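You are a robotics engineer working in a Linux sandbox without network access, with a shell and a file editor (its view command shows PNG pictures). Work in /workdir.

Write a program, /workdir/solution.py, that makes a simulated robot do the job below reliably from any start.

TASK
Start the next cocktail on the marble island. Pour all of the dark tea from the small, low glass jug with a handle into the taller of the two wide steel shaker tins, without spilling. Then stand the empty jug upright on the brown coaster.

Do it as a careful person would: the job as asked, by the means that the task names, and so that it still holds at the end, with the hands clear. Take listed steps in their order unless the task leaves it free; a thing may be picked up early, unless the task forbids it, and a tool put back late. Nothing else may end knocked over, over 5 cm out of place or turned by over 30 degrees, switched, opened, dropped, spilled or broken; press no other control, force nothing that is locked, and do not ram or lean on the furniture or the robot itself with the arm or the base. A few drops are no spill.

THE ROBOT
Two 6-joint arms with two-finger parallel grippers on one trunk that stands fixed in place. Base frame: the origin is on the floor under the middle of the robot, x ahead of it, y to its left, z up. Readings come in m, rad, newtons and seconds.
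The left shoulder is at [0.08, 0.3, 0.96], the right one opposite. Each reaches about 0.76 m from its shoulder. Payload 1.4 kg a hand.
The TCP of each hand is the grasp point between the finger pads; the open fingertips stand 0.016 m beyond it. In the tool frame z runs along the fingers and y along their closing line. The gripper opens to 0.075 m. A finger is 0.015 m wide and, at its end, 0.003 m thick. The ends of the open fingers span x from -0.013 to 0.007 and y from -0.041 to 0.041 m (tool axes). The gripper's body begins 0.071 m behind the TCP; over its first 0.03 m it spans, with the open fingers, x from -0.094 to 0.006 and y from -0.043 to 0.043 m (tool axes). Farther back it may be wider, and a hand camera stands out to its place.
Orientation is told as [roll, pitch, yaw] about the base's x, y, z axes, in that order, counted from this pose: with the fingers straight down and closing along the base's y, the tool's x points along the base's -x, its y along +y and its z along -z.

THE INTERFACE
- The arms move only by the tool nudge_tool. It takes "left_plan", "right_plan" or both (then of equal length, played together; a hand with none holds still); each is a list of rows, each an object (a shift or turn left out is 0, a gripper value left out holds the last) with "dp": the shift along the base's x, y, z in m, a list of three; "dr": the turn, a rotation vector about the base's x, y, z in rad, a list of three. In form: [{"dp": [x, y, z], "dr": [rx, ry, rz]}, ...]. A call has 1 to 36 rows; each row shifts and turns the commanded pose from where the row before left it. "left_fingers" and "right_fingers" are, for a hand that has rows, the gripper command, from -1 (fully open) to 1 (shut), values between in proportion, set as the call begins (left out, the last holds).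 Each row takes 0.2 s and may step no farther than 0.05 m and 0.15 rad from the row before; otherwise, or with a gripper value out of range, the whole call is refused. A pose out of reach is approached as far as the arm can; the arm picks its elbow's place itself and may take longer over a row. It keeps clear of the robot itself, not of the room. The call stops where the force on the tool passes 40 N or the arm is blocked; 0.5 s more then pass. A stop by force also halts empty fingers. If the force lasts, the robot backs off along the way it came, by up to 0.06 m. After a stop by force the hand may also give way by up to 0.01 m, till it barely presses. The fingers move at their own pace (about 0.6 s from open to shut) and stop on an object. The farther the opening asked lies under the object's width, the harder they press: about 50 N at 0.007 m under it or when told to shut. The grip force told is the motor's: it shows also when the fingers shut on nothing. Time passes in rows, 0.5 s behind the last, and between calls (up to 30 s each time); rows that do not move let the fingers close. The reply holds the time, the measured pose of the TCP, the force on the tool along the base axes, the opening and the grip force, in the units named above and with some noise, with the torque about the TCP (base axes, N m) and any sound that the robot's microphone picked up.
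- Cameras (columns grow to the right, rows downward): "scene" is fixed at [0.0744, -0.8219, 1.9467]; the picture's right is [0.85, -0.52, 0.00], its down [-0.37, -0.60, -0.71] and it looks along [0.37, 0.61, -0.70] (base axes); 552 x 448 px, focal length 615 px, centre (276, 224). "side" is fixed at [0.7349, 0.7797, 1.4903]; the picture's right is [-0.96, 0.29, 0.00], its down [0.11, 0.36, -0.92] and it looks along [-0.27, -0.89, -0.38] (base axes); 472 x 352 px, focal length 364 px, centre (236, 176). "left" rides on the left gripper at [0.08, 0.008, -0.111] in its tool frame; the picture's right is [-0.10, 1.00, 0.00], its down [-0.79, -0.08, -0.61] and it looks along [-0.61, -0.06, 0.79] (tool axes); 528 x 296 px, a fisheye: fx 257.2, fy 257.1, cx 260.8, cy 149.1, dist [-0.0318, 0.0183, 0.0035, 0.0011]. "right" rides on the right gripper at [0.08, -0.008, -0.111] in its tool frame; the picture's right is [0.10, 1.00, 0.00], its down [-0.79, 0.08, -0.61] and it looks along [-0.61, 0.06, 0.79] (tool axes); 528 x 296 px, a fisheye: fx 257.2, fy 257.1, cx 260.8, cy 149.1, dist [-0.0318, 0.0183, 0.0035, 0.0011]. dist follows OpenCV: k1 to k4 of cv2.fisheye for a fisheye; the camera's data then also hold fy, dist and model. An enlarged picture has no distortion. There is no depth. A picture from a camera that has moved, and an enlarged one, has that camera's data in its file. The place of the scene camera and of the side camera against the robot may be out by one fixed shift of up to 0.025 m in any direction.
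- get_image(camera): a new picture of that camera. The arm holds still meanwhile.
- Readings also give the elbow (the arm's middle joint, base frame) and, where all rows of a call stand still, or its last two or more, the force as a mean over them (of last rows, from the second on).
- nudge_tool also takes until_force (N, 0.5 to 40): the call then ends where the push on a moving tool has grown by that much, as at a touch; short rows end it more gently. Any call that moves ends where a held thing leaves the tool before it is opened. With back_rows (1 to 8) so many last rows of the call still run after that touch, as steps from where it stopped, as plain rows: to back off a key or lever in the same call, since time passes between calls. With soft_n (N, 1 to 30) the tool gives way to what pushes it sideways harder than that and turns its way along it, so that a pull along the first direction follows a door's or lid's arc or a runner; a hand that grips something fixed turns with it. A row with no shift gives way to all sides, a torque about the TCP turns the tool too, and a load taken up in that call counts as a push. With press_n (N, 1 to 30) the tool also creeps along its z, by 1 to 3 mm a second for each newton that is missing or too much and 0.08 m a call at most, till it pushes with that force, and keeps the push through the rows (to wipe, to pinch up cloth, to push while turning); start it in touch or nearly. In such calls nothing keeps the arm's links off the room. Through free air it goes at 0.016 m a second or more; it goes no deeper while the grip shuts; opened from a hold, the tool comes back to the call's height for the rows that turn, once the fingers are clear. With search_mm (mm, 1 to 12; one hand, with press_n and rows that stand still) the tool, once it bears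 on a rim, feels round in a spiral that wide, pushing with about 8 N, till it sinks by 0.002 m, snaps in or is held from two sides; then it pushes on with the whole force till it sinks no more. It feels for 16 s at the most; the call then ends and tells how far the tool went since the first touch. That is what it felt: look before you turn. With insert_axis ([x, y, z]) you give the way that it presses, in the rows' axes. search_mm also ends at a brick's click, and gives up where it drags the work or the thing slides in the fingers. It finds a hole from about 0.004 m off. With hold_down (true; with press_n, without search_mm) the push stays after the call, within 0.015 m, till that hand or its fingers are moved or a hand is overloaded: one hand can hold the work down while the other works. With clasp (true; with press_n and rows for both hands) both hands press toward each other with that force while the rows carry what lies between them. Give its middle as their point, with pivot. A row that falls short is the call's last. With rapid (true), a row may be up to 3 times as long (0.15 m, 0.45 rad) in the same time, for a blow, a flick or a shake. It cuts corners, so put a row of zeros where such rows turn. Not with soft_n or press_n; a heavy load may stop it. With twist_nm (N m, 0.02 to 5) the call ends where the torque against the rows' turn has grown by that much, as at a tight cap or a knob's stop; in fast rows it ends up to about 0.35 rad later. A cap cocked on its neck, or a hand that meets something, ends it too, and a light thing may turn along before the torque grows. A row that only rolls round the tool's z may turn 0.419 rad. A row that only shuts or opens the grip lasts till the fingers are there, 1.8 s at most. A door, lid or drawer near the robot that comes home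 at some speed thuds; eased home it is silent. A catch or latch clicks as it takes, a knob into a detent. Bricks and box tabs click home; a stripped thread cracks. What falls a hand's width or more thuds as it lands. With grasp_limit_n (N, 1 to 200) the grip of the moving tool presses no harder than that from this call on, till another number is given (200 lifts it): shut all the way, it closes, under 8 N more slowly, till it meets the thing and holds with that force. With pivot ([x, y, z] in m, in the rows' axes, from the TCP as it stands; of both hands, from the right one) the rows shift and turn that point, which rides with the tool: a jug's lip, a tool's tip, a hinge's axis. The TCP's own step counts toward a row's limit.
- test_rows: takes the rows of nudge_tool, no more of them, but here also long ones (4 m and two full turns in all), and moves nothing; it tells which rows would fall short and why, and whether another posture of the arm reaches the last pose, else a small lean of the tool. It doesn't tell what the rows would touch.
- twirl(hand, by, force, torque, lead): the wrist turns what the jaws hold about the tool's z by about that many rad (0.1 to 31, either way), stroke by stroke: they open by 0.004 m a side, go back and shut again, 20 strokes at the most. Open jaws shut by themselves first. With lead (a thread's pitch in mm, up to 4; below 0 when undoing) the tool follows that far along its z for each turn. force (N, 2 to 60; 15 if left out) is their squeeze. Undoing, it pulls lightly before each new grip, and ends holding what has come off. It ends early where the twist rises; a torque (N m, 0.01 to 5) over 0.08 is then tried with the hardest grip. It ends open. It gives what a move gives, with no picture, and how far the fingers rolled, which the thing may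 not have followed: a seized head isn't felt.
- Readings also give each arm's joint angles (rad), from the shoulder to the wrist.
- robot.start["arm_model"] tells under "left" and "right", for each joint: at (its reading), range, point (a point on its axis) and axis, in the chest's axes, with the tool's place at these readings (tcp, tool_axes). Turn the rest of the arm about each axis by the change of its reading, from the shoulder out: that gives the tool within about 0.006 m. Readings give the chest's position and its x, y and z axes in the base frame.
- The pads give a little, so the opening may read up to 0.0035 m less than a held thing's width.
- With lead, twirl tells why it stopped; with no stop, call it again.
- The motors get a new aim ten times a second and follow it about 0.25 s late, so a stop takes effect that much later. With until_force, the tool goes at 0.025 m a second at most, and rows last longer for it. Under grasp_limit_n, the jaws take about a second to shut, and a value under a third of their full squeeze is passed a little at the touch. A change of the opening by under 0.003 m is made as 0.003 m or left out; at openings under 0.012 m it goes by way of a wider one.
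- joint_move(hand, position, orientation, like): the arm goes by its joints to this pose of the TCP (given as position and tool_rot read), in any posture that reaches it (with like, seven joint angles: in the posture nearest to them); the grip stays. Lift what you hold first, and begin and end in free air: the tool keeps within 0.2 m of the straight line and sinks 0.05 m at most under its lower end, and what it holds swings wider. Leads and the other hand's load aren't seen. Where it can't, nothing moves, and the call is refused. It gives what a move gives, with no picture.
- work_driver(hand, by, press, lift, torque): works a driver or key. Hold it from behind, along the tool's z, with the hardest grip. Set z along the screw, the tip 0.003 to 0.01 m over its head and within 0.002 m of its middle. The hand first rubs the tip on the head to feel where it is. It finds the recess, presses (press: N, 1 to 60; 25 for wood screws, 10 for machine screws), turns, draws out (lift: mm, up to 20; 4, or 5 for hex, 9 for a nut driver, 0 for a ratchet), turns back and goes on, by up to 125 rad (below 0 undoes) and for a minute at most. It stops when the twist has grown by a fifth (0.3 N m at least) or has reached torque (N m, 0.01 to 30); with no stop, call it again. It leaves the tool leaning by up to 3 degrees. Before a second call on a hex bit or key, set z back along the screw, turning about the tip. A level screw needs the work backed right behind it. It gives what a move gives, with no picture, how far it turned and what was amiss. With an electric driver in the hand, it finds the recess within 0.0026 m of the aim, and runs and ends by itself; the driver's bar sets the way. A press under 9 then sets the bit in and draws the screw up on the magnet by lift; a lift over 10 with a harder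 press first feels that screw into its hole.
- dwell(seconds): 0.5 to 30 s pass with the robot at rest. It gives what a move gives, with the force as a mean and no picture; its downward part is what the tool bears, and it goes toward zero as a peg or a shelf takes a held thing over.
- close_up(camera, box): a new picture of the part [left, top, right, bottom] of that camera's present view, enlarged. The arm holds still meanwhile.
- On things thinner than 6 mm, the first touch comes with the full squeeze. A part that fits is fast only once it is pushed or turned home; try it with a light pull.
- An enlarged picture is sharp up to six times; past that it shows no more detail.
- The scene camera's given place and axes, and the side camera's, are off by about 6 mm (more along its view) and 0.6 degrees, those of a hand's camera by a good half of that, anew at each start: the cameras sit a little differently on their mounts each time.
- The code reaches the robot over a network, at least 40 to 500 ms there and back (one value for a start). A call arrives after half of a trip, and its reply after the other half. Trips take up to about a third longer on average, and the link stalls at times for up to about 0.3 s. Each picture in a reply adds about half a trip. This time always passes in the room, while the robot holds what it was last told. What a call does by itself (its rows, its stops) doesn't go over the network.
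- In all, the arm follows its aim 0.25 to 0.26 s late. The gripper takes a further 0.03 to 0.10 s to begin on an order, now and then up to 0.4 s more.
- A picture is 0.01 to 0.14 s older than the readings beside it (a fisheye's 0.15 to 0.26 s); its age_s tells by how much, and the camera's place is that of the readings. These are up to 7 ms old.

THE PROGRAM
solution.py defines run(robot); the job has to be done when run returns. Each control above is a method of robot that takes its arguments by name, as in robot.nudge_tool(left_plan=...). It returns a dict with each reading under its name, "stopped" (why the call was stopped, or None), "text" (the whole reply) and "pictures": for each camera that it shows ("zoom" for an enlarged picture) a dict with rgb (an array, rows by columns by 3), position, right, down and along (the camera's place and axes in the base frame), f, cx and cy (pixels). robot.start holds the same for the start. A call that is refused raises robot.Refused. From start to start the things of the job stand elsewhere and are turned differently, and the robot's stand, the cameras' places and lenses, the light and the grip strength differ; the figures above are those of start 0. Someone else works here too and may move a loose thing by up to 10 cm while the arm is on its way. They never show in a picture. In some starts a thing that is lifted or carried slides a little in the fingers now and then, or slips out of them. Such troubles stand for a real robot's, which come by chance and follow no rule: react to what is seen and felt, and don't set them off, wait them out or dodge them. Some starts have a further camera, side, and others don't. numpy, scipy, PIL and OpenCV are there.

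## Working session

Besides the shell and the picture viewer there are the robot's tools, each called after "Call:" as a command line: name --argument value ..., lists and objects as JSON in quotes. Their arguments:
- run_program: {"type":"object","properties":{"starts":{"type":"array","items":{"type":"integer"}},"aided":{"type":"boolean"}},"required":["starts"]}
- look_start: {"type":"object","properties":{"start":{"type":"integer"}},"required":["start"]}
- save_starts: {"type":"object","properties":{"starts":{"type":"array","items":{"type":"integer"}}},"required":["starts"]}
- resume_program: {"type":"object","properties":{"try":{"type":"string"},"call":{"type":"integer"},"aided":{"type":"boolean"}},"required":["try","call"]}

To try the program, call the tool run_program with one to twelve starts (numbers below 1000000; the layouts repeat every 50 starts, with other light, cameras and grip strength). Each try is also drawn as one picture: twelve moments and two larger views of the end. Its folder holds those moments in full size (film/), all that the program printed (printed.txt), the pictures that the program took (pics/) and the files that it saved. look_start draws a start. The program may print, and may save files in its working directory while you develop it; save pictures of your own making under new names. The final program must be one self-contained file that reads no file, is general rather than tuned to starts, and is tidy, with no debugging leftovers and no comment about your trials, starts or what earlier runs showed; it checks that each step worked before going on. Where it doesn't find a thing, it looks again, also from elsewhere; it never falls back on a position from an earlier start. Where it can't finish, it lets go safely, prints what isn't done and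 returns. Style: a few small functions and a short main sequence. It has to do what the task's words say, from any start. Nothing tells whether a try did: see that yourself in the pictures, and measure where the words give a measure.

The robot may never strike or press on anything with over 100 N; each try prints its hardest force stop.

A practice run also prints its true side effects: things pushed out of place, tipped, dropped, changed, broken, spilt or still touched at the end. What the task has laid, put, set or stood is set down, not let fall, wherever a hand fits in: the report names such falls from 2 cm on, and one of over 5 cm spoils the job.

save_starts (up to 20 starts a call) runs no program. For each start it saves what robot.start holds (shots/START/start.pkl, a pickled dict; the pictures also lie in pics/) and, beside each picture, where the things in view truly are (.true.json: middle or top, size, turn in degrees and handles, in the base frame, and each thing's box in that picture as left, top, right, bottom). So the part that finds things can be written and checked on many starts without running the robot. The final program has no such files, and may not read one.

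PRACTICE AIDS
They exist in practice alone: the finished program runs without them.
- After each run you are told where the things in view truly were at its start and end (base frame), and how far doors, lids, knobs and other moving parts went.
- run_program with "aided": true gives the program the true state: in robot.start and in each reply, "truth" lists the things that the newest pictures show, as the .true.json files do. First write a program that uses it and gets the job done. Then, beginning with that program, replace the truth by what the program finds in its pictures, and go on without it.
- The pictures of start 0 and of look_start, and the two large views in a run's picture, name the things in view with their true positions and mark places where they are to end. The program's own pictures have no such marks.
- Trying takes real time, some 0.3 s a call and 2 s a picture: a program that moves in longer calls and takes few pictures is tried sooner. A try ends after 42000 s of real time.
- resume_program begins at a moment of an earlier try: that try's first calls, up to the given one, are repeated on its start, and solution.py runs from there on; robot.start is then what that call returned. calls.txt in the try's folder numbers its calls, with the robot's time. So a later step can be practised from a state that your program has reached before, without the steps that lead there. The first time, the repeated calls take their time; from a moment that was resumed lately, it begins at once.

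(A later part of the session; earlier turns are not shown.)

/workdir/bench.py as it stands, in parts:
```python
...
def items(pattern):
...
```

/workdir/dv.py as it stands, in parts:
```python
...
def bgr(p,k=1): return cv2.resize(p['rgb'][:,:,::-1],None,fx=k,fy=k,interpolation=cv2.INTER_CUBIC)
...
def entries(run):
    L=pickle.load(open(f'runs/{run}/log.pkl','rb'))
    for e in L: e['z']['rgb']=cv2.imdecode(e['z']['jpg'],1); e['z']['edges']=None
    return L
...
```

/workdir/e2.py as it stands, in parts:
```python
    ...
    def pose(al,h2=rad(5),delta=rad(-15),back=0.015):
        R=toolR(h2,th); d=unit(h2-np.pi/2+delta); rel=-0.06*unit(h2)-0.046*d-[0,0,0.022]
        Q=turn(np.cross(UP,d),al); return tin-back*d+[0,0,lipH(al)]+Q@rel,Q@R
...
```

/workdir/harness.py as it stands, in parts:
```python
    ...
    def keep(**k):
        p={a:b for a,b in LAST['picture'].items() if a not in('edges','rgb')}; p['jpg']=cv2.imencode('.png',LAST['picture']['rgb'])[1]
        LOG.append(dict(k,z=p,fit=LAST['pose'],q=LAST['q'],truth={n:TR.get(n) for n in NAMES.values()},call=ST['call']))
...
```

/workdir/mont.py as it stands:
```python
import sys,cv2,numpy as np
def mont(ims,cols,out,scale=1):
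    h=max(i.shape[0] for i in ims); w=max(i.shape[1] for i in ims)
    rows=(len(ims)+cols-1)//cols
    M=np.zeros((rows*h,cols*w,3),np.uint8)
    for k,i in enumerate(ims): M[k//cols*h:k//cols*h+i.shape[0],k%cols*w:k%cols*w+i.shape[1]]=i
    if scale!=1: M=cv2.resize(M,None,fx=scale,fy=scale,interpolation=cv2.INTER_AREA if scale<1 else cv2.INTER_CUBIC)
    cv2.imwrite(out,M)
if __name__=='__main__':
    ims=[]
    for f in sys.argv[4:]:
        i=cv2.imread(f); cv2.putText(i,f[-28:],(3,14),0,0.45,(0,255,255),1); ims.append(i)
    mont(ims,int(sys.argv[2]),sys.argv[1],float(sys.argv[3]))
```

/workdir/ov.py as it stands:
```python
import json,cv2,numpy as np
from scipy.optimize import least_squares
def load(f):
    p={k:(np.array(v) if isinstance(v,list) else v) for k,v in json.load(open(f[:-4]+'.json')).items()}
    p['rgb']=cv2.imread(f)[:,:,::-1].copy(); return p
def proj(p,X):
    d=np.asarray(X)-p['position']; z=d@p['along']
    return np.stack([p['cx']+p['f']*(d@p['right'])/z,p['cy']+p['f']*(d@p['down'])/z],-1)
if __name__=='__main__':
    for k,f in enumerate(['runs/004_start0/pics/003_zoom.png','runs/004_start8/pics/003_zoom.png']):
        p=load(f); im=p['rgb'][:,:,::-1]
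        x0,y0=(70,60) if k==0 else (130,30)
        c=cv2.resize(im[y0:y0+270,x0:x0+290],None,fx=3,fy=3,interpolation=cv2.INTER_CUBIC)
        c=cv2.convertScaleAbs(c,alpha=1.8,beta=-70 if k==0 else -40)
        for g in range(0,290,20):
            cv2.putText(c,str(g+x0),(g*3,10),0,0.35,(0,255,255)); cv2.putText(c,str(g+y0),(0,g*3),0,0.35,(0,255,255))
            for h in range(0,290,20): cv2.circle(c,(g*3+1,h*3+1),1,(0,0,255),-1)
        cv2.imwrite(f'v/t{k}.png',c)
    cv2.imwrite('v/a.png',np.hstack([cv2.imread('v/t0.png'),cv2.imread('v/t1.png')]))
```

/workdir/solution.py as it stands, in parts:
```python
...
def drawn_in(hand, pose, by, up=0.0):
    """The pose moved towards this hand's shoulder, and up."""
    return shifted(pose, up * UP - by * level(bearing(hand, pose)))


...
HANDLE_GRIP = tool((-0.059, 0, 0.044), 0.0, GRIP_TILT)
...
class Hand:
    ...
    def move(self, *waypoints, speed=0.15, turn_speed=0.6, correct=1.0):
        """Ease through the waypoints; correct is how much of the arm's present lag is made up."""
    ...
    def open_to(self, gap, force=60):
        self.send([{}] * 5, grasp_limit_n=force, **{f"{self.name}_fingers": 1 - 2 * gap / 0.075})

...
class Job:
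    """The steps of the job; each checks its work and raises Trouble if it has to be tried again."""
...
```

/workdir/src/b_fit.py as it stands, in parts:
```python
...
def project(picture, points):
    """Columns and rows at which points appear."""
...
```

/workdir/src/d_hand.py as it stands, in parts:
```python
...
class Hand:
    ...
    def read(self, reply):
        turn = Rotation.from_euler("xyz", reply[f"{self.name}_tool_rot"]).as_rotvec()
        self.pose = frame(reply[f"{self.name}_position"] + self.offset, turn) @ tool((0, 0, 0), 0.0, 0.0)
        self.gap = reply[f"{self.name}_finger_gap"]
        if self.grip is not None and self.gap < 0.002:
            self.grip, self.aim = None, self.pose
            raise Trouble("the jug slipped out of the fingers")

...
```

```bash
cd /workdir && cut -c1-175 runs/015_start7/text.txt | head -60; echo; python brief.py '015_start[123]*'
```

```text
  0     0 pour
  0     0 survey
  4     5   #0 scene tall tin s20 q0.37  -guess [-2, -1, 4] -true [8, -11, 4] 
  6     5   #1 scene jug s20 q0.22  -guess [-7, -6, -1] -true [13, -15, 0] yaw0 tilt0
  8     5   #2 scene coaster s20 q0.28  -guess [-1, -3, 5] -true [10, -18, 5] 
 13    14   #3 scene jug s20 q0.21  -guess [-7, -5, -2] -true [13, -14, -1] yaw0 tilt0
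 14    14   #4 left jug s25 q0.24  -guess [-28, 23, -19] -true [-15, 8, -18] yaw-1 tilt1
 20    26   #5 scene jug s20 q0.16  -guess [-8, -6, 7] -true [8, -19, 7] yaw-1 tilt0
 21    26   #6 right jug s25 q0.21  -guess [-21, 5, -34] -true [-9, -11, -34] yaw5 tilt3
 22    31 take left W 56 off [23, -20, 11]
 25    36   #7 left jug s13 q0.21  -guess [9, -5, -1] -true [21, -21, -1] yaw-2 tilt3
 27    36   #8 scene tall tin s20 q0.36  -guess [-2, -1, 4] -true [8, -11, 4] 
 30    43   #9 left jug s8 q0.19  -guess [0, 3, 5] -true [11, -13, 6] yaw-1 tilt3
 35    53   lifted 19 gap 0.0039
 35    53 put left [602, 17, 915] -8
 41    64   down [-8, -2, 0]
 43    69   put off by [8, -4, 7]
 43    69 survey
 46    73   #10 scene tall tin s20 q0.37  -guess [-2, -1, 4] -true [8, -11, 4] 
 48    73   #11 scene jug s20 q0.22  -guess [-8, -7, 0] -true [17, -12, 1] yaw-0 tilt0
 50    73   #12 scene coaster s20 q0.26  -guess [2, 2, -2] -true [13, -13, -2] 
 50    73 take right H 40 off [14, -8, 21]
 53    82   #13 right jug s13 q0.20  -guess [14, -6, 12] -true [31, -18, 12] yaw3 tilt8
 55    82   #14 scene tall tin s20 q0.36  -guess [-1, -1, 3] -true [9, -11, 3] 
 58    88   #15 right jug s8 q0.22  -guess [2, -1, 2] -true [19, -13, 2] yaw3 tilt8
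 64    98   #16 grip q0.20 [-9, -3, 18] rot [5.0, -8.0, 0.0] gap 0.0065 true tilt 8 z 0.912 tea 0.29
 64    98 PRINT Trouble while pouring the tea into the tall tin: the jug has slid in the fingers.
 64    98 let_go
 64    98 put right [607, 22, 915] -10
 65   102   STOP right stopped in row 5 (right hand): the held thing left the tool; [] [0.78, 0.65, 0.0, 1.05, 0.6, 2.33, 0.59]
 68   111 pour
 68   111 survey
 70   111   #17 scene tall tin s20 q0.36  -guess [-2, -1, 4] -true [8, -11, 4] 
 72   111   #18 scene jug s20 q0.23  -guess [-8, -7, 1] -true [16, -13, 1] yaw-1 tilt0
 74   111   #19 scene coaster s20 q0.27  -guess [-2, -4, 6] -true [9, -19, 6] 
 74   111 take right H 50 off [-3, -4, 8]
 77   120   #20 right jug s13 q0.20  -guess [-3, -5, -1] -true [14, -17, -1] yaw2 tilt8
 79   120   #21 scene tall tin s20 q0.36  -guess [-2, -1, 4] -true [8, -11, 4] 
 82   125   #22 right jug s8 q0.20  -guess [2, 0, -1] -true [19, -12, -1] yaw2 tilt8
 90   138   #23 grip q0.18 [-4, -1, -1] rot [2.0, 4.0, 1.0] gap 0.0062 true tilt 2 z 0.941 tea 0.24
 90   138   lifted 29 gap 0.0062
 91   142   STOP right stopped in row 9 (right hand): the held thing left the tool; [] [0.64, 0.3, 0.0, 1.23, 0.61, 1.86, 0.26]
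 91   142 PRINT Trouble while pouring the tea into the tall tin: the jug slipped out of the fingers.
 91   142 let_go
 92   146 pour
 92   146 survey
 94   146   #24 scene tall tin s20 q0.37  -guess [-2, -1, 4] -true [8, -11, 4] 
 96   146   #25 scene jug s20 q0.07 REJECT -guess [13, -85, 5] -true [5140, -109119, 60979] yaw101 tilt0
 97   146   #26 scene jug s20 q0.05 REJECT -guess [39, -24, 16] -true [5215, -108891, 60990] yaw81 tilt0
 98   146   #27 scene jug s20 q0.05 REJECT -guess [-27, -11, -19] -true [5152, -109023, 60956] yaw-148 tilt0
 99   146   #28 scene jug s20 q0.07 REJECT -guess [49, -59, 11] -true [5268, -109010, 60986] yaw-9 tilt0
100   146   #29 scene jug s50 q0.06 REJECT -guess [-143, -37, -9] -true [4967, -108925, 60965] yaw-96 tilt1
102   146   #30 side jug s20 q0.07 REJECT -guess [-64, -34, 37] -true [5032, -108997, 61011] yaw157 tilt0
103   146   #31 side jug s50 q0.17  -guess [176, -11, 25] -true [5287, -108899, 60999] yaw58 tilt3
105   146   #32 scene coaster s20 q0.26  -guess [0, -1, 3] -true [11, -16, 3] 
105   146 take left W -6 off [12, -19, 10]
108   163   #33 left jug s13 q0.08 REJECT -guess [-3, 0, 18] -true [5256, -108878, 60992] yaw57 tilt1
110   163   #34 scene jug s20 q0.07 REJECT -guess [81, -5, 23] -true [5260, -109015, 60997] yaw-131 tilt0
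111   163   #35 scene jug s20 q0.05 REJECT -guess [30, 23, 24] -true [5205, -108858, 60998] yaw123 tilt0
112   163   #36 scene jug s20 q0.08 REJECT -guess [47, -59, 14] -true [5266, -109011, 60988] yaw-10 tilt0

== 015_start13
#3 scene jug s20 q0.12  g[-4,-8,11] t[24,10,11] y-1 | #5 scene jug s20 q0.12  g[-2,-4,6] t[26,15,7] y-0 | take left W 33 off [38,35,1] | #7 left jug s13 q0.18  g[12,-2,6] t[41,18,6] y-3 | MOVED small glass jug [0.624,-0.009,0.948] -> [0.632,-0.021,0.952] -79.0 -90.0 | PRINT moved: small glass jug | lifted 11 | down [-13,0,0] | put off by [1,-3,6] | take right H 41 off [36,6,8] | #13 right jug s13 q0.2  g[17,-18,-11] t[49,6,-10] y0 | g2t.13 | lifted 32 | #18 right tall tin s13 q0.31  g[-7,20,-7] t[16,39,-7] yNone | g-4t.16 | #21 right tall tin s8 q0.15  g[14,-10,6] t[37,9,6] yNone | stage 19 [-16,20,-11] | g-3t.21 | #23 right tall tin s8 q0.16  g[0,0,3] t[23,18,3] yNone | stage 28 [-4,5,-14] | g-4t.14 | #25 right tall tin s8 q0.17  g[1,2,5] t[23,20,5] yNone | stage 49 [-1,4,-11] | g0t.07 | #27 right tall tin s8 q0.21  g[0,-2,0] t[23,16,0] yNone | stage 69 [1,4,0] | g2t.09 | stage 91 [0,1,16] | g2t.01 | #31 right tall tin s8 q0.22  g[-1,-1,1] t[21,18,1] yNone | stage 120 [1,6,6] | STOP right  ["row 4: the arm can't take that pose from this posture; short by 0.008 m and 0.07 rad)"] [0.53,0 | g-3t-.03 | land | #34 right coaster s13 q0.28  g[-22,33,-6] t[-1,25,-6] yNone | g1t-.01 | down [-11,-3,0] | put off by [4,4,4] | #39 right coaster s13 q0.18  g[1,-3,-1] t[22,-10,-1] yNone | final [-7,8,6]
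== 015_start2
#4 left jug s25 q0.17  g[-4,-14,40] t[1,-8,40] y0 | take right W 50 off [-2,-10,-3] | MOVED small glass jug [0.652,-0.06,0.948] -> [0.661,-0.05,0.949] 163.0 172.0 | PRINT moved: small glass jug | lifted 15 | down [-2,-1,1] | put off by [5,6,15] | take right W 46 off [3,-6,-9] | MOVED small glass jug [0.631,-0.063,0.948] -> [0.644,-0.056,0.953] 136.0 124.0 | PRINT moved: small glass jug | lifted 15 | down [-7,-2,0] | put off by [4,5,10] | take right W 51 off [-3,-1,-7] | lifted 19 | down [-1,-1,0] | put off by [4,6,16] | take right W 34 off [8,-4,-10] | lifted 23 | down [-8,0,0] | put off by [4,5,11] | take right W 66 off [11,-2,-10] | MOVED small glass jug [0.599,-0.023,0.948] -> [0.608,-0.01,0.949] 79.0 94.0 | PRINT moved: small glass jug | STOP right stopped in row 10 (right hand): the held thing left the tool [] [0.47,0.53,0.0,1.26,0.4,1.14, | PRINT Trouble while pouring the tea into the tall tin: the jug slipped out of the fingers. | let_go | take right W 74 off [8,-6,-9] | MOVED small glass jug [0.577,-0.02,0.948] -> [0.584,-0.008,0.949] 99.0 111.0 | PRINT moved: small glass jug | lifted 20 | down [-5,0,1] | put off by [5,6,11] | take right H 29 off [9,-5,-9] | g1t.27 | lifted 27 | #47 scene tall tin s20 q0.22 REJECT g[7,-6,0] t[4,7,0] yNone | #48 scene tall tin s20 q0.21 REJECT g[33,-42,-22] t[-28,17,-22] yNone | g1(#51 q0.16 [-9,-5,-1] [-0.0,1.0,-0.0])t.18 | #52 scene tall tin s20 q0.13 REJECT g[19,-23,-17] t[92,-8,-17] yNone | stage 18 [-3,2,-14] | g3(#55 q0.16 [-8,-4,1] [-0.0,3.0,-0.0])t.24 | stage 26 [3,4,-27] | g1(#57 q0.16 [-9,-4,-1] [-0.0,1.0,-1.0])t.17 | #58 right tall tin s8 q0.2  g[-1,-2,2] t[1,11,2] yNone | stage 47 [3,7,-18] | g2t.06 | #60 right tall tin s8 q0.22  g[-1,-2,0] t[2,12,0] yNone | stage 67 [3,4,1] | g1(#61 q0.15 [-8,-3,-1] [-0.0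,1.0,-0.0])t.09 | stage 88 [0,2,19] | g3t.02 | stage 118 [-1,2,12] | g3(#65 q0.17 [-9,-4,-3] [1.0,3.0,0.0])t-.03 | land | #67 right coaster s13 q0.25  g[-7,28,5] t[1,33,5] yNone | g3(#68 q0.15 [-9,-4,-2] [0.0,3.0,0.0])t.02 | down [-10,-5,-1,0] | put off by [4,5,-2] | #70 right coaster s13 q0.17  g[-3,-3,3] t[5,2,3] yNone | final [5,7,6]
== 015_start38
#4 left jug s25 q0.22  g[-3,2,-42] t[-21,16,-42] y0 | take right W 37 off [-10,5,-16] | #9 right jug s8 q0.15  g[2,1,-8] t[-16,15,-8] y-1 | lifted 22 | down [-9,-1,0] | put off by [5,1,8] | take left H 55 off [-4,5,25] | g3t.31 | lifted 28 | down [-14,-9,-8,-1,1] | put off by [2,-4,-14] | take right H 67 off [-8,3,-14] | g6t.09 | lifted 30 | g3t.19 | stage 12 [0,5,-24] | g3t.25 | stage 24 [1,5,-20] | g6t.14 | stage 45 [6,4,-16] | g6t.07 | #34 right tall tin s8 q0.22  g[-4,-1,1] t[-20,12,1] yNone | stage 66 [8,9,0] | g4t.09 | stage 87 [3,8,13] | g6t-.00 | stage 117 [5,10,14] | g2t.06 | land | g2t.03 | down [-9,-9,-2,0] | put off by [2,2,-6] | #44 right coaster s13 q0.17  g[4,3,-2] t[-8,19,-2] yNone | final [-2,-1,6]
```

View /workdir/runs/015_start7/film.png

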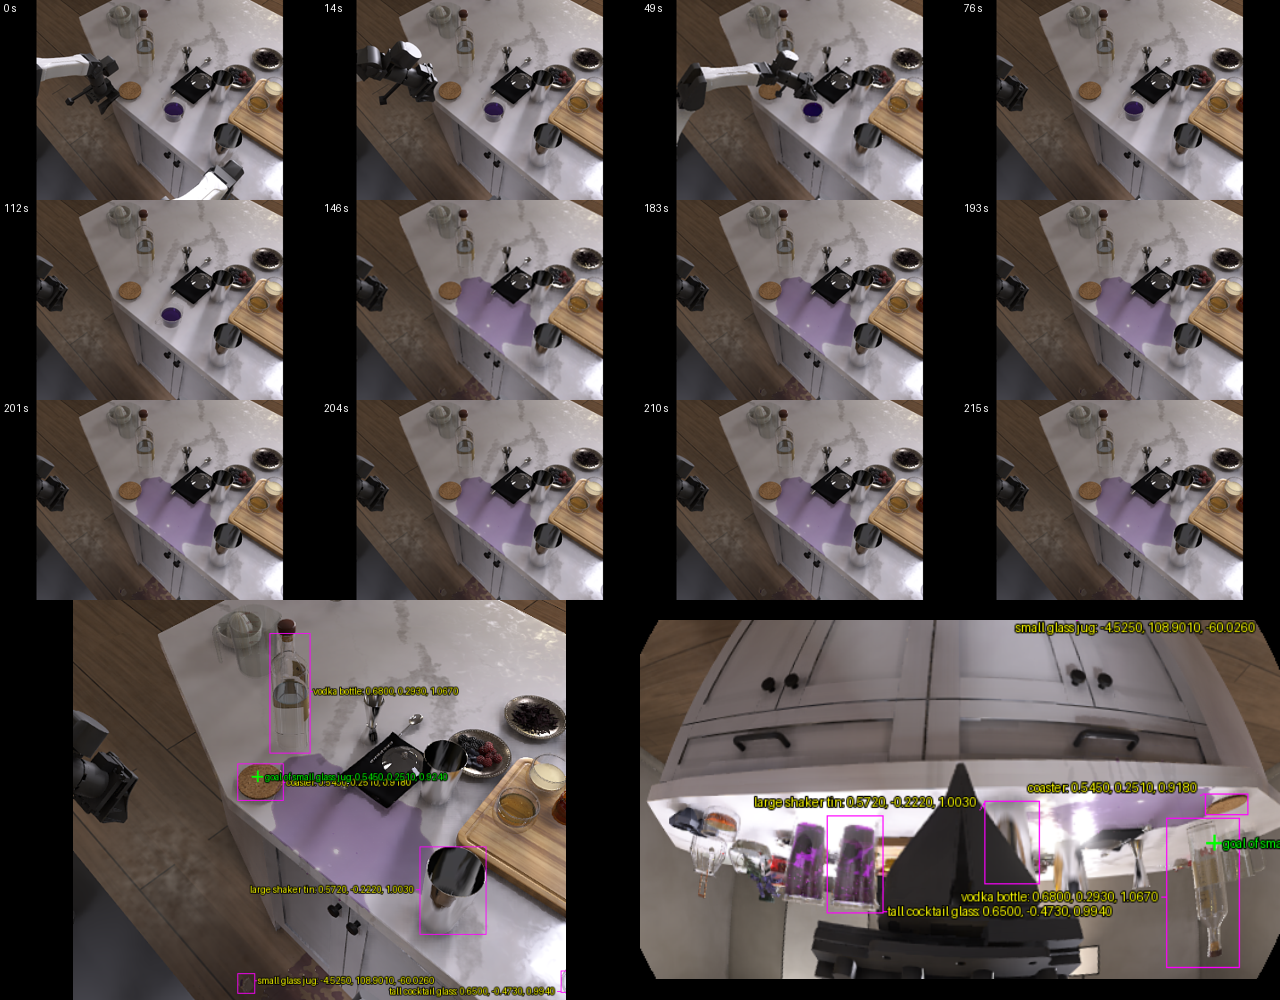

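```bash
cd /workdir && ls runs/015_start2/film runs/015_start2/pics | head -40; ls runs/015_start2/pics | tail -12; grep -n "stage\|put \|take\|land" runs/015_start2/text.txt | cut -c1-90 | tail -22
```

```text
runs/015_start2/film:
00_0s.png
01_25s.png
02_50s.png
03_82s.png
04_117s.png
05_150s.png
06_200s.png
07_225s.png
08_264s.png
09_292s.png
10_320s.png
11_380s.png

runs/015_start2/pics:
000_left.json
000_left.png
000_right.json
000_right.png
000_scene.json
000_scene.png
000_side.json
000_side.png
004_scene.json
004_scene.png
005_zoom.json
005_zoom.png
006_scene.json
006_scene.png
007_zoom.json
007_zoom.png
008_scene.json
008_scene.png
009_zoom.json
009_zoom.png
014_scene.json
014_scene.png
015_zoom.json
015_zoom.png
016_zoom.json
268_scene.json
268_scene.png
269_zoom.json
269_zoom.png
273_zoom.json
273_zoom.png
274_zoom.json
274_zoom.png
285_zoom.json
285_zoom.png
286_zoom.json
286_zoom.png
31: 63    92 put right [617, -49, 915] 121
33: 70   104   put off by [4, 5, 10]
38: 77   108 take right W 51 off [-3, -1, -7]
43: 89   131 put right [607, -53, 915] 62
45: 96   144   put off by [4, 6, 16]
50:103   148 take right W 34 off [8, -4, -10]
55:117   172 put right [607, -23, 915] 66
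57:124   187   put off by [4, 5, 11]
62:131   191 take right W 66 off [11, -2, -10]
76:153   223 take right W 74 off [8, -6, -9]
83:167   247 put right [583, -1, 915] 68
85:174   260   put off by [5, 6, 11]
90:181   264 take right H 29 off [9, -5, -9]
104:212   305    stage 18 [-3, 2, -14]
107:216   310    stage 26 [3, 4, -27]
110:220   316    stage 47 [3, 7, -18]
113:224   321    stage 67 [3, 4, 1]
116:228   326    stage 88 [0, 2, 19]
119:232   333    stage 118 [-1, 2, 12]
121:238   347 land
125:245   357 put right [578, 156, 921] 42
127:253   372   put off by [4, 5, -2]
```

View /workdir/runs/015_start2/film.png

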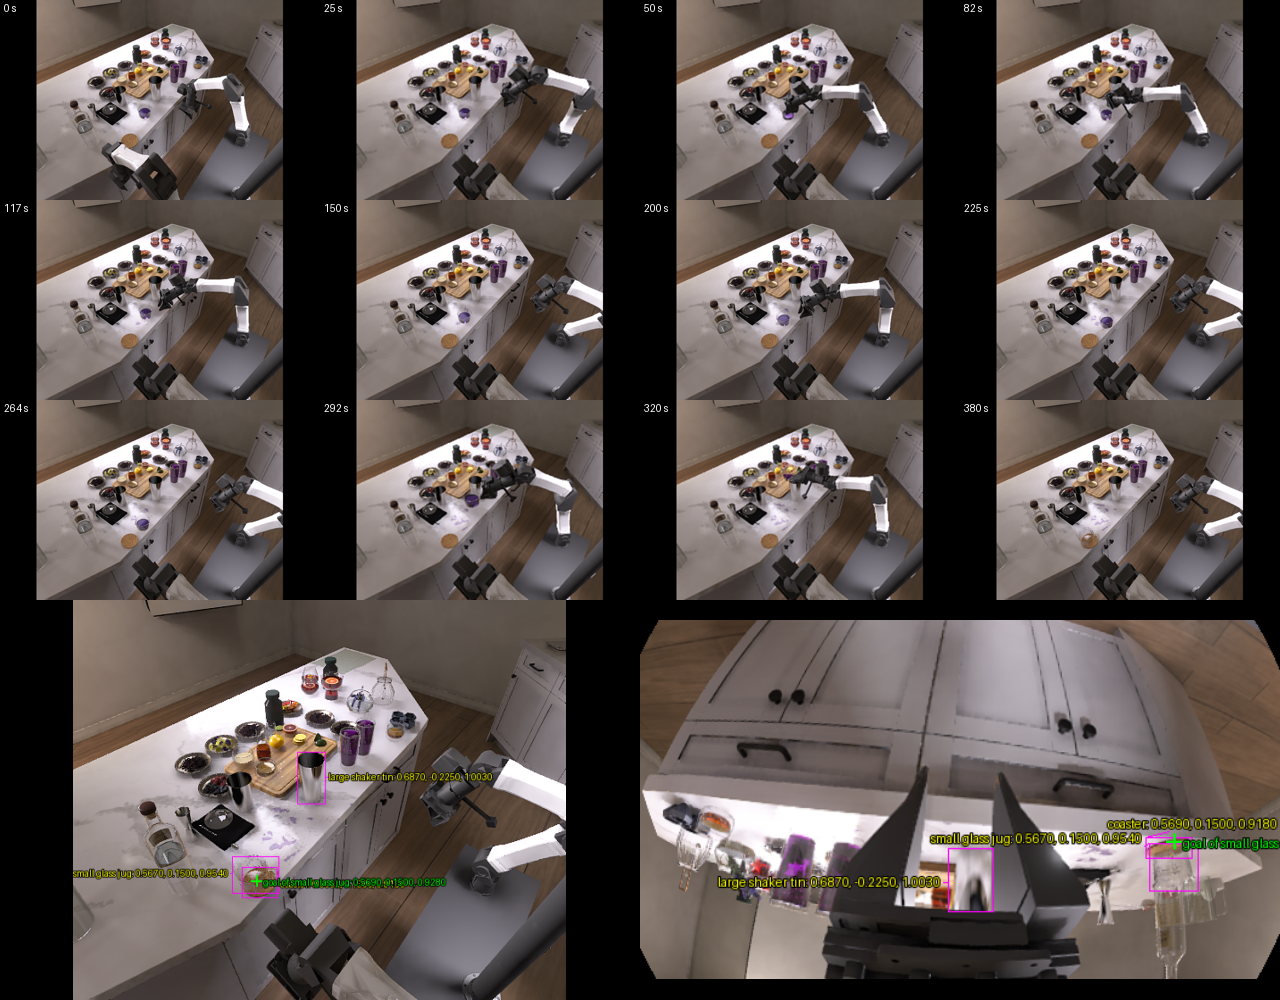

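```bash
cd /workdir && cat > t23.py <<'E'
exec(open('dv.py').read())
run=sys.argv[1]; c=np.array(eval(sys.argv[2])); T=[]
fs=sorted(glob.glob(f'runs/{run}/pics/*_scene.png')); keep=[]
last=-9
for f in fs:
    n=int(f.split('/')[-1][:3])
    if n-last>6: keep.append(f)
    last=n
for f in keep:
    J=json.load(open(f[:-3]+'json')); J={k:np.array(v) if isinstance(v,list) else v for k,v in J.items()}
    u,v=project(J,c); im=cv2.imread(f); r=55; u,v=int(u),int(v); im=cv2.resize(im[max(v-r,0):v+r,max(u-r,0):u+r],(220,220),interpolation=cv2.INTER_CUBIC)
    cv2.putText(im,f.split('/')[-1][:3],(3,14),0,0.5,(0,255,255),1); T.append(im)
sel=eval(sys.argv[3]) if len(sys.argv)>3 else slice(None)
mont(T[sel],6,sys.argv[4] if len(sys.argv)>4 else 'v/m.png'); print(len(T))
E
python t23.py 015_start2 "(0.62,-0.05,0.93)" "slice(4,None,1)" v/a.png; python t23.py 015_start38 "(0.6,-0.1,0.95)" "slice(1,None,1)" v/b.png; python -c "
import cv2,numpy as np
a,b=cv2.imread('v/a.png'),cv2.imread('v/b.png'); cv2.imwrite('v/m.png',np.vstack([a,b]))"
```

```text
12
7
```

View /workdir/v/m.png

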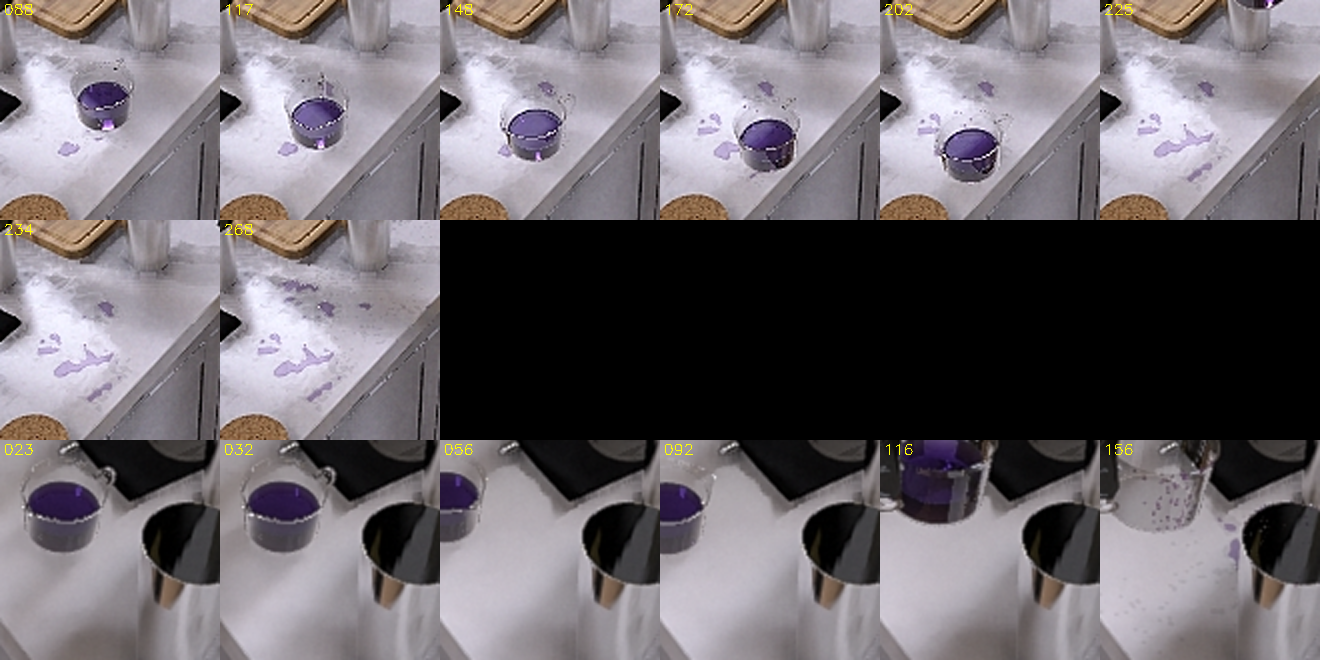

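```bash
cd /workdir && cat > t24.py <<'E'
exec(open('dv.py').read())
T=[]
for a in sys.argv[1:]:
    run,ids=a.split(':'); L=entries(run)
    for i in ids.split(','):
        e=L[int(i)]; p=e['z']; im=bgr(p,330/p['rgb'].shape[1]); im=cv2.resize(im,(330,330))
        ang=np.degrees(np.arctan2(p['right'][2],-p['down'][2])); M=cv2.getRotationMatrix2D((165,165),ang,1); im=cv2.warpAffine(im,M,(330,330))
        cv2.putText(im,f"{run[4:]} #{i} tilt {e['truth']['small glass jug']['tilt']}",(3,14),0,0.45,(0,255,255),1); T.append(im)
mont(T,min(4,len(T)),'v/m.png')
E
python t24.py 015_start38:30,32,34,36 015_start2:56,58,60,62
```

```text
(no output)
```

View /workdir/v/m.png

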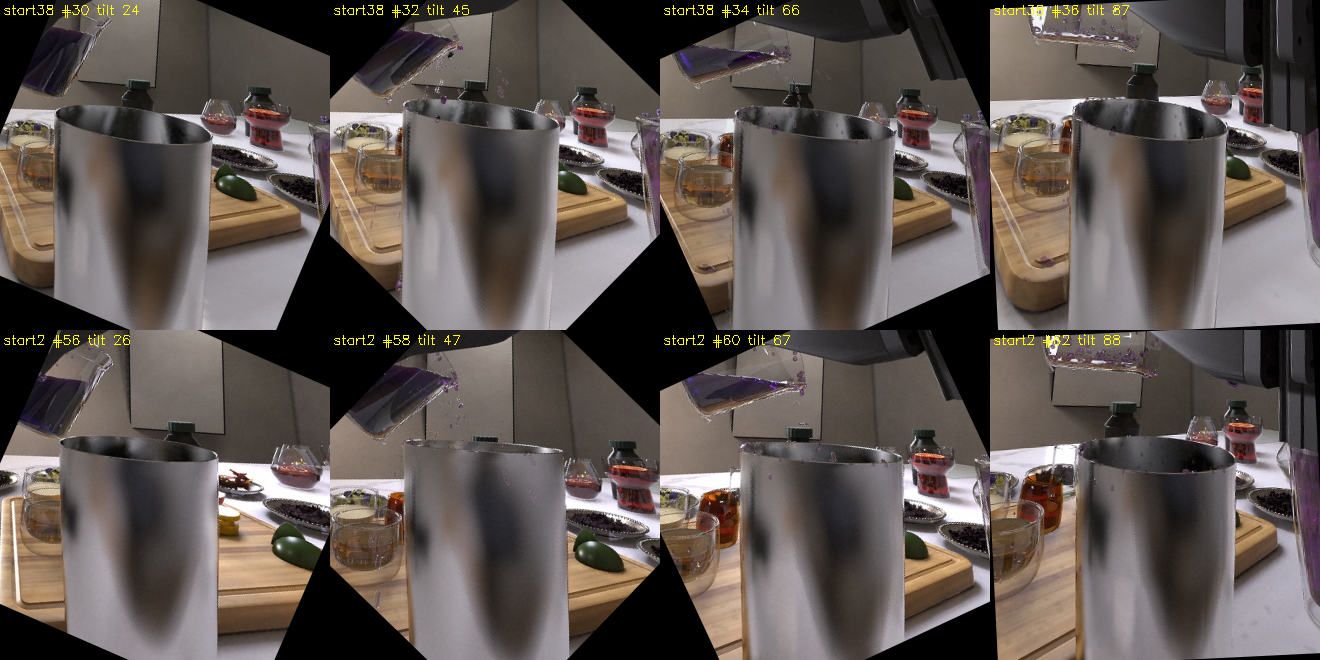

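```bash
cd /workdir && for r in 013_start7 013_start5 012_start0; do echo == $r; grep -E "grip q|left the tool|take |PRINT|lifted" runs/$r/text.txt | cut -c1-125 | sed 's/ tea.*//; s/while pouring the tea into the tall tin//' | head -24; done; python - <<'E'
exec(open('src/a_geom.py').read())
q=[0.64,0.3,1.23,0.61]; a=q[1]; b=a+q[2]-0.24; c=a+q[2]+q[3]
print('tcp z at loss ~',0.96+0.264*np.cos(a)+0.2522*np.cos(b)+(0.0737+0.167)*np.cos(c)-0.044*np.sin(c))
E
```

```text
== 013_start7
 18    25 take left W
 30    48   STOP stopped in row 10 (left hand): the held thing left the tool; the commanded pose is now the measured one []
 30    48 PRINT Trouble while pouring the
 49    77 take left H
 62    99   #16 grip q0.18 [2, 0, 0] rot [1.0, 1.0, 1.0] gap 0.0068 true tilt 3 z 0.938
 62    99   lifted 30 gap 0.0068
 83   131 take right H
 97   154   #24 grip q0.13 [-1, -1, -3] rot [1.0, 4.0, 1.0] gap 0.006 true tilt 6 z 0.925
 97   154   lifted 24 gap 0.006
103   166   #26 grip q0.18 [-4, -1, -7] rot [0.0, -5.0, -0.0] gap 0.0057 true tilt 8 z 1.115
112   181   #29 grip q0.18 [-4, -1, -8] rot [-0.0, -8.0, -0.0] gap 0.0057 true tilt 7 z 1.107
122   191   #33 grip q0.16 [3, -1, -8] rot [-0.0, -10.0, -2.0] gap 0.0057 true tilt 7 z 1.134
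131   205   #36 grip q0.16 [-3, -1, -8] rot [-0.0, -8.0, -0.0] gap 0.0057 true tilt 7 z 1.108
141   216   #40 grip q0.16 [1, -1, -7] rot [0.0, -8.0, -1.0] gap 0.0057 true tilt 7 z 1.134
150   230   #43 grip q0.16 [-4, -1, -7] rot [-0.0, -8.0, -0.0] gap 0.0057 true tilt 7 z 1.108
160   240   #47 grip q0.16 [1, -1, -8] rot [-0.0, -9.0, -2.0] gap 0.0057 true tilt 7 z 1.134
169   254   #50 grip q0.15 [-3, -1, -8] rot [-0.0, -9.0, -0.0] gap 0.0057 true tilt 7 z 1.106
169   254 PRINT Trouble while pouring the
195   296 take right H
207   317   #58 grip q0.18 [-9, -2, 20] rot [5.0, -8.0, 1.0] gap 0.0065 true tilt 7 z 0.913
207   317   lifted 16 gap 0.0065
208   320   STOP stopped in row 8 (right hand): the held thing left the tool; the commanded pose is now the measured one []
208   320 PRINT Trouble while pouring the
220   334 take right H
== 013_start5
 13    16 take right W
 25    42   lifted 21 gap 0.0068
 44    71 take right H
 57    95   #14 grip q0.20 [-1, 1, 21] rot [-1.0, 1.0, -0.0] gap 0.0065 true tilt 3 z 0.914
 57    95   lifted 9 gap 0.0065
 63   109   #16 grip q0.16 [-2, 1, 21] rot [-0.0, -9.0, -0.0] gap 0.0065 true tilt 9 z 1.111
 72   125   #19 grip q0.13 [-3, 1, 22] rot [-0.0, -14.0, -0.0] gap 0.0065 true tilt 5 z 1.111
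 88   141 PRINT Trouble while pouring the
112   181 take right H
125   206   #31 grip q0.16 [2, 0, 0] rot [-1.0, -0.0, -0.0] gap 0.0059 true tilt 6 z 0.924
125   206   lifted 25 gap 0.0059
131   216   #33 grip q0.14 [2, 0, 2] rot [0.0, -2.0, -1.0] gap 0.0059 true tilt 3 z 1.12
136   226   #35 grip q0.15 [4, 1, 3] rot [0.0, 0.0, -1.0] gap 0.0059 true tilt 18 z 1.097
149   260   #36 grip q0.14 [2, 1, 1] rot [0.0, -2.0, 0.0] gap 0.0057 true tilt 2 z 1.117
155   271   #38 grip q0.15 [3, 1, 4] rot [0.0, 2.0, 0.0] gap 0.0057 true tilt 2 z 0.974
== 012_start0
 13    16 take right H
 24    38   STOP stopped in row 10 (right hand): the held thing left the tool; the commanded pose is now the measured one []
 24    38 PRINT Trouble while pouring the
 38    58 take right H
 50    80   #14 grip q0.16 [-3, -1, 3] rot [-1.0, 3.0, -1.0] gap 0.0061 true tilt 5 z 0.93
 50    80   lifted 24 gap 0.0061
 56    89   #16 grip q0.17 [-4, -1, -1] rot [-0.0, -5.0, -0.0] gap 0.0061 true tilt 4 z 1.112
 65   104   #19 grip q0.18 [-4, -2, -2] rot [0.0, -5.0, -0.0] gap 0.0061 true tilt 3 z 1.111
 70   109   #21 grip q0.18 [-4, -1, -2] rot [-0.0, -5.0, -0.0] gap 0.0061 true tilt 3 z 1.11
 75   118   #23 grip q0.14 [-3, -1, 1] rot [0.0, -6.0, -0.0] gap 0.0061 true tilt 16 z 1.081
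 86   148   #24 grip q0.17 [-4, -1, -2] rot [0.0, -12.0, 0.0] gap 0.0059 true tilt 10 z 1.101
 92   159   #26 grip q0.16 [0, 0, 1] rot [0.0, -14.0, 1.0] gap 0.0059 true tilt 14 z 0.953
tcp z at loss ~ 1.1153081579559485
```

```bash
cd /workdir && cp solution.py /tmp/sol_dev_015.py && cat src/[a-e]_*.py > solution.py && cat >> solution.py <<'E'

def run(robot):
    s=robot.start; print(s['right_finger_force'],s['right_finger_gap'])
    job=Job(robot); h=job.right; h.grip=HANDLE_GRIP
    def show():
        r=robot.get_image(camera='scene'); j=[t for t in r['truth'] if t['name']=='small glass jug']
        r=robot.dwell(seconds=0.5)
        print(np.round(h.pose[:3,3],3),r['right_finger_force'],r['right_finger_gap'],j and (np.round((np.array(j[0]['centre'])-h.pose[:3,3])*1000),j[0]['tilt']))
    h.open_to(0,200); show()
    for k in range(6):
        h.move(drawn_in(h,h.pose,0.005,0.03),speed=0.09); show()
E
```

```text
(no output)
```

Call:
resume_program --try "015_start7" --call 89 --aided true

```text
start 7: the program crashed; ended at 148 s after 10 calls; force stops 0; side effects: tea jug broken; spilled 145 ml or g; spilled 4 ml, which were soaked up; tea jug was dropped, not set down; something was spilt; picture: runs/016_start7/film.png
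truly, at the start (base frame, m): small glass jug middle [0.59, 0.043, 0.948], turned -90.0 degrees; large shaker tin middle [0.572, -0.222, 1.003], turned -126.0 degrees; coaster middle [0.545, 0.251, 0.918], turned -136.0 degrees; vodka bottle middle [0.68, 0.293, 1.067], turned 82.0 degrees; tall cocktail glass middle [0.65, -0.473, 0.994], turned 90.0 degrees; ice cube middle [0.635, -0.467, 1.054], turned 71.0 degrees; ice cube middle [0.665, -0.464, 1.055], turned -56.0 degrees; tall cocktail glass middle [0.646, -0.572, 0.994], turned 90.0 degrees; ice cube middle [0.636, -0.565, 1.055], turned 70.0 degrees; ice cube middle [0.661, -0.573, 1.057], turned -94.0 degrees; long bar spoon middle [0.807, 0.123, 0.921], turned -175.0 degrees; wooden cork stopper middle [0.68, 0.293, 1.219], turned 82.0 degrees; steel jigger middle [0.814, 0.172, 0.976], turned 90.0 degrees; black napkin middle [0.778, 0.076, 0.917], its own corners [[0.871, 0.01, 0.916], [0.872, 0.016, 0.917], [0.864, 0.014, 0.918], [0.864, 0.016, 0.919]], 26% lying open
truly, at the end (base frame, m): small glass jug middle [-4.521, 108.909, -60.028], turned -176.0 degrees; large shaker tin middle [0.572, -0.222, 1.003], turned -126.0 degrees; coaster middle [0.545, 0.251, 0.918], turned -136.0 degrees; small shaker tin middle [0.796, -0.037, 0.977], turned 90.0 degrees; black napkin middle [0.778, 0.076, 0.917], its own corners [[0.871, 0.01, 0.916], [0.872, 0.016, 0.917], [0.864, 0.014, 0.918], [0.864, 0.016, 0.919]], 26% lying open; vodka bottle middle [0.68, 0.293, 1.067], turned 82.0 degrees; long bar spoon middle [0.807, 0.123, 0.921], turned -175.0 degrees; wooden cork stopper middle [0.68, 0.293, 1.219], turned 82.0 degrees; wide glass lid middle [0.809, 0.066, 0.935], turned 90.0 degrees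; steel jigger middle [0.814, 0.172, 0.976], turned 90.0 degrees; island barware drawer middle [0.748, -0.025, 0.763], slid to 0.0 (shut 0.0, open 0.4); sugar syrup cup middle [0.841, -0.194, 0.965], turned 90.0 degrees
truly, parts that move: island barware drawer slides from 0 (shut) to 400 (open) mm: 0 at the start, 0 to 0 on the way, 0 at the end
53.3 0.0062
[ 0.497 -0.002  0.981] 53.0 0.0062 (array([35., -2., -4.]), 2)
[ 0.494 -0.004  1.01 ] 52.7 0.0062 (array([35., -2., -4.]), 2)
[ 0.49  -0.006  1.041] 53.0 0.0062 (array([34.,  0., -4.]), 2)
Traceback (most recent call last):
  File "solution.py", line 933, in run
    h.move(drawn_in(h,h.pose,0.005,0.03),speed=0.09); show()
    ~~~~~~^^^^^^^^^^^^^^^^^^^^^^^^^^^^^^^^^^^^^^^^^^
  File "solution.py", line 676, in move
    if not self.send([{"dp": dp.tolist(), "dr": dr.tolist()} for dp, dr in zip(*step_between(poses[:-1], poses[1:]))]):
           ~~~~~~~~~^^^^^^^^^^^^^^^^^^^^^^^^^^^^^^^^^^^^^^^^^^^^^^^^^^^^^^^^^^^^^^^^^^^^^^^^^^^^^^^^^^^^^^^^^^^^^^^^^^
  File "solution.py", line 658, in send
    self.read(reply)
    ~~~~~~~~~^^^^^^^
  File "solution.py", line 651, in read
    raise Trouble("the jug slipped out of the fingers")
<run_path>.Trouble: the jug slipped out of the fingers
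```

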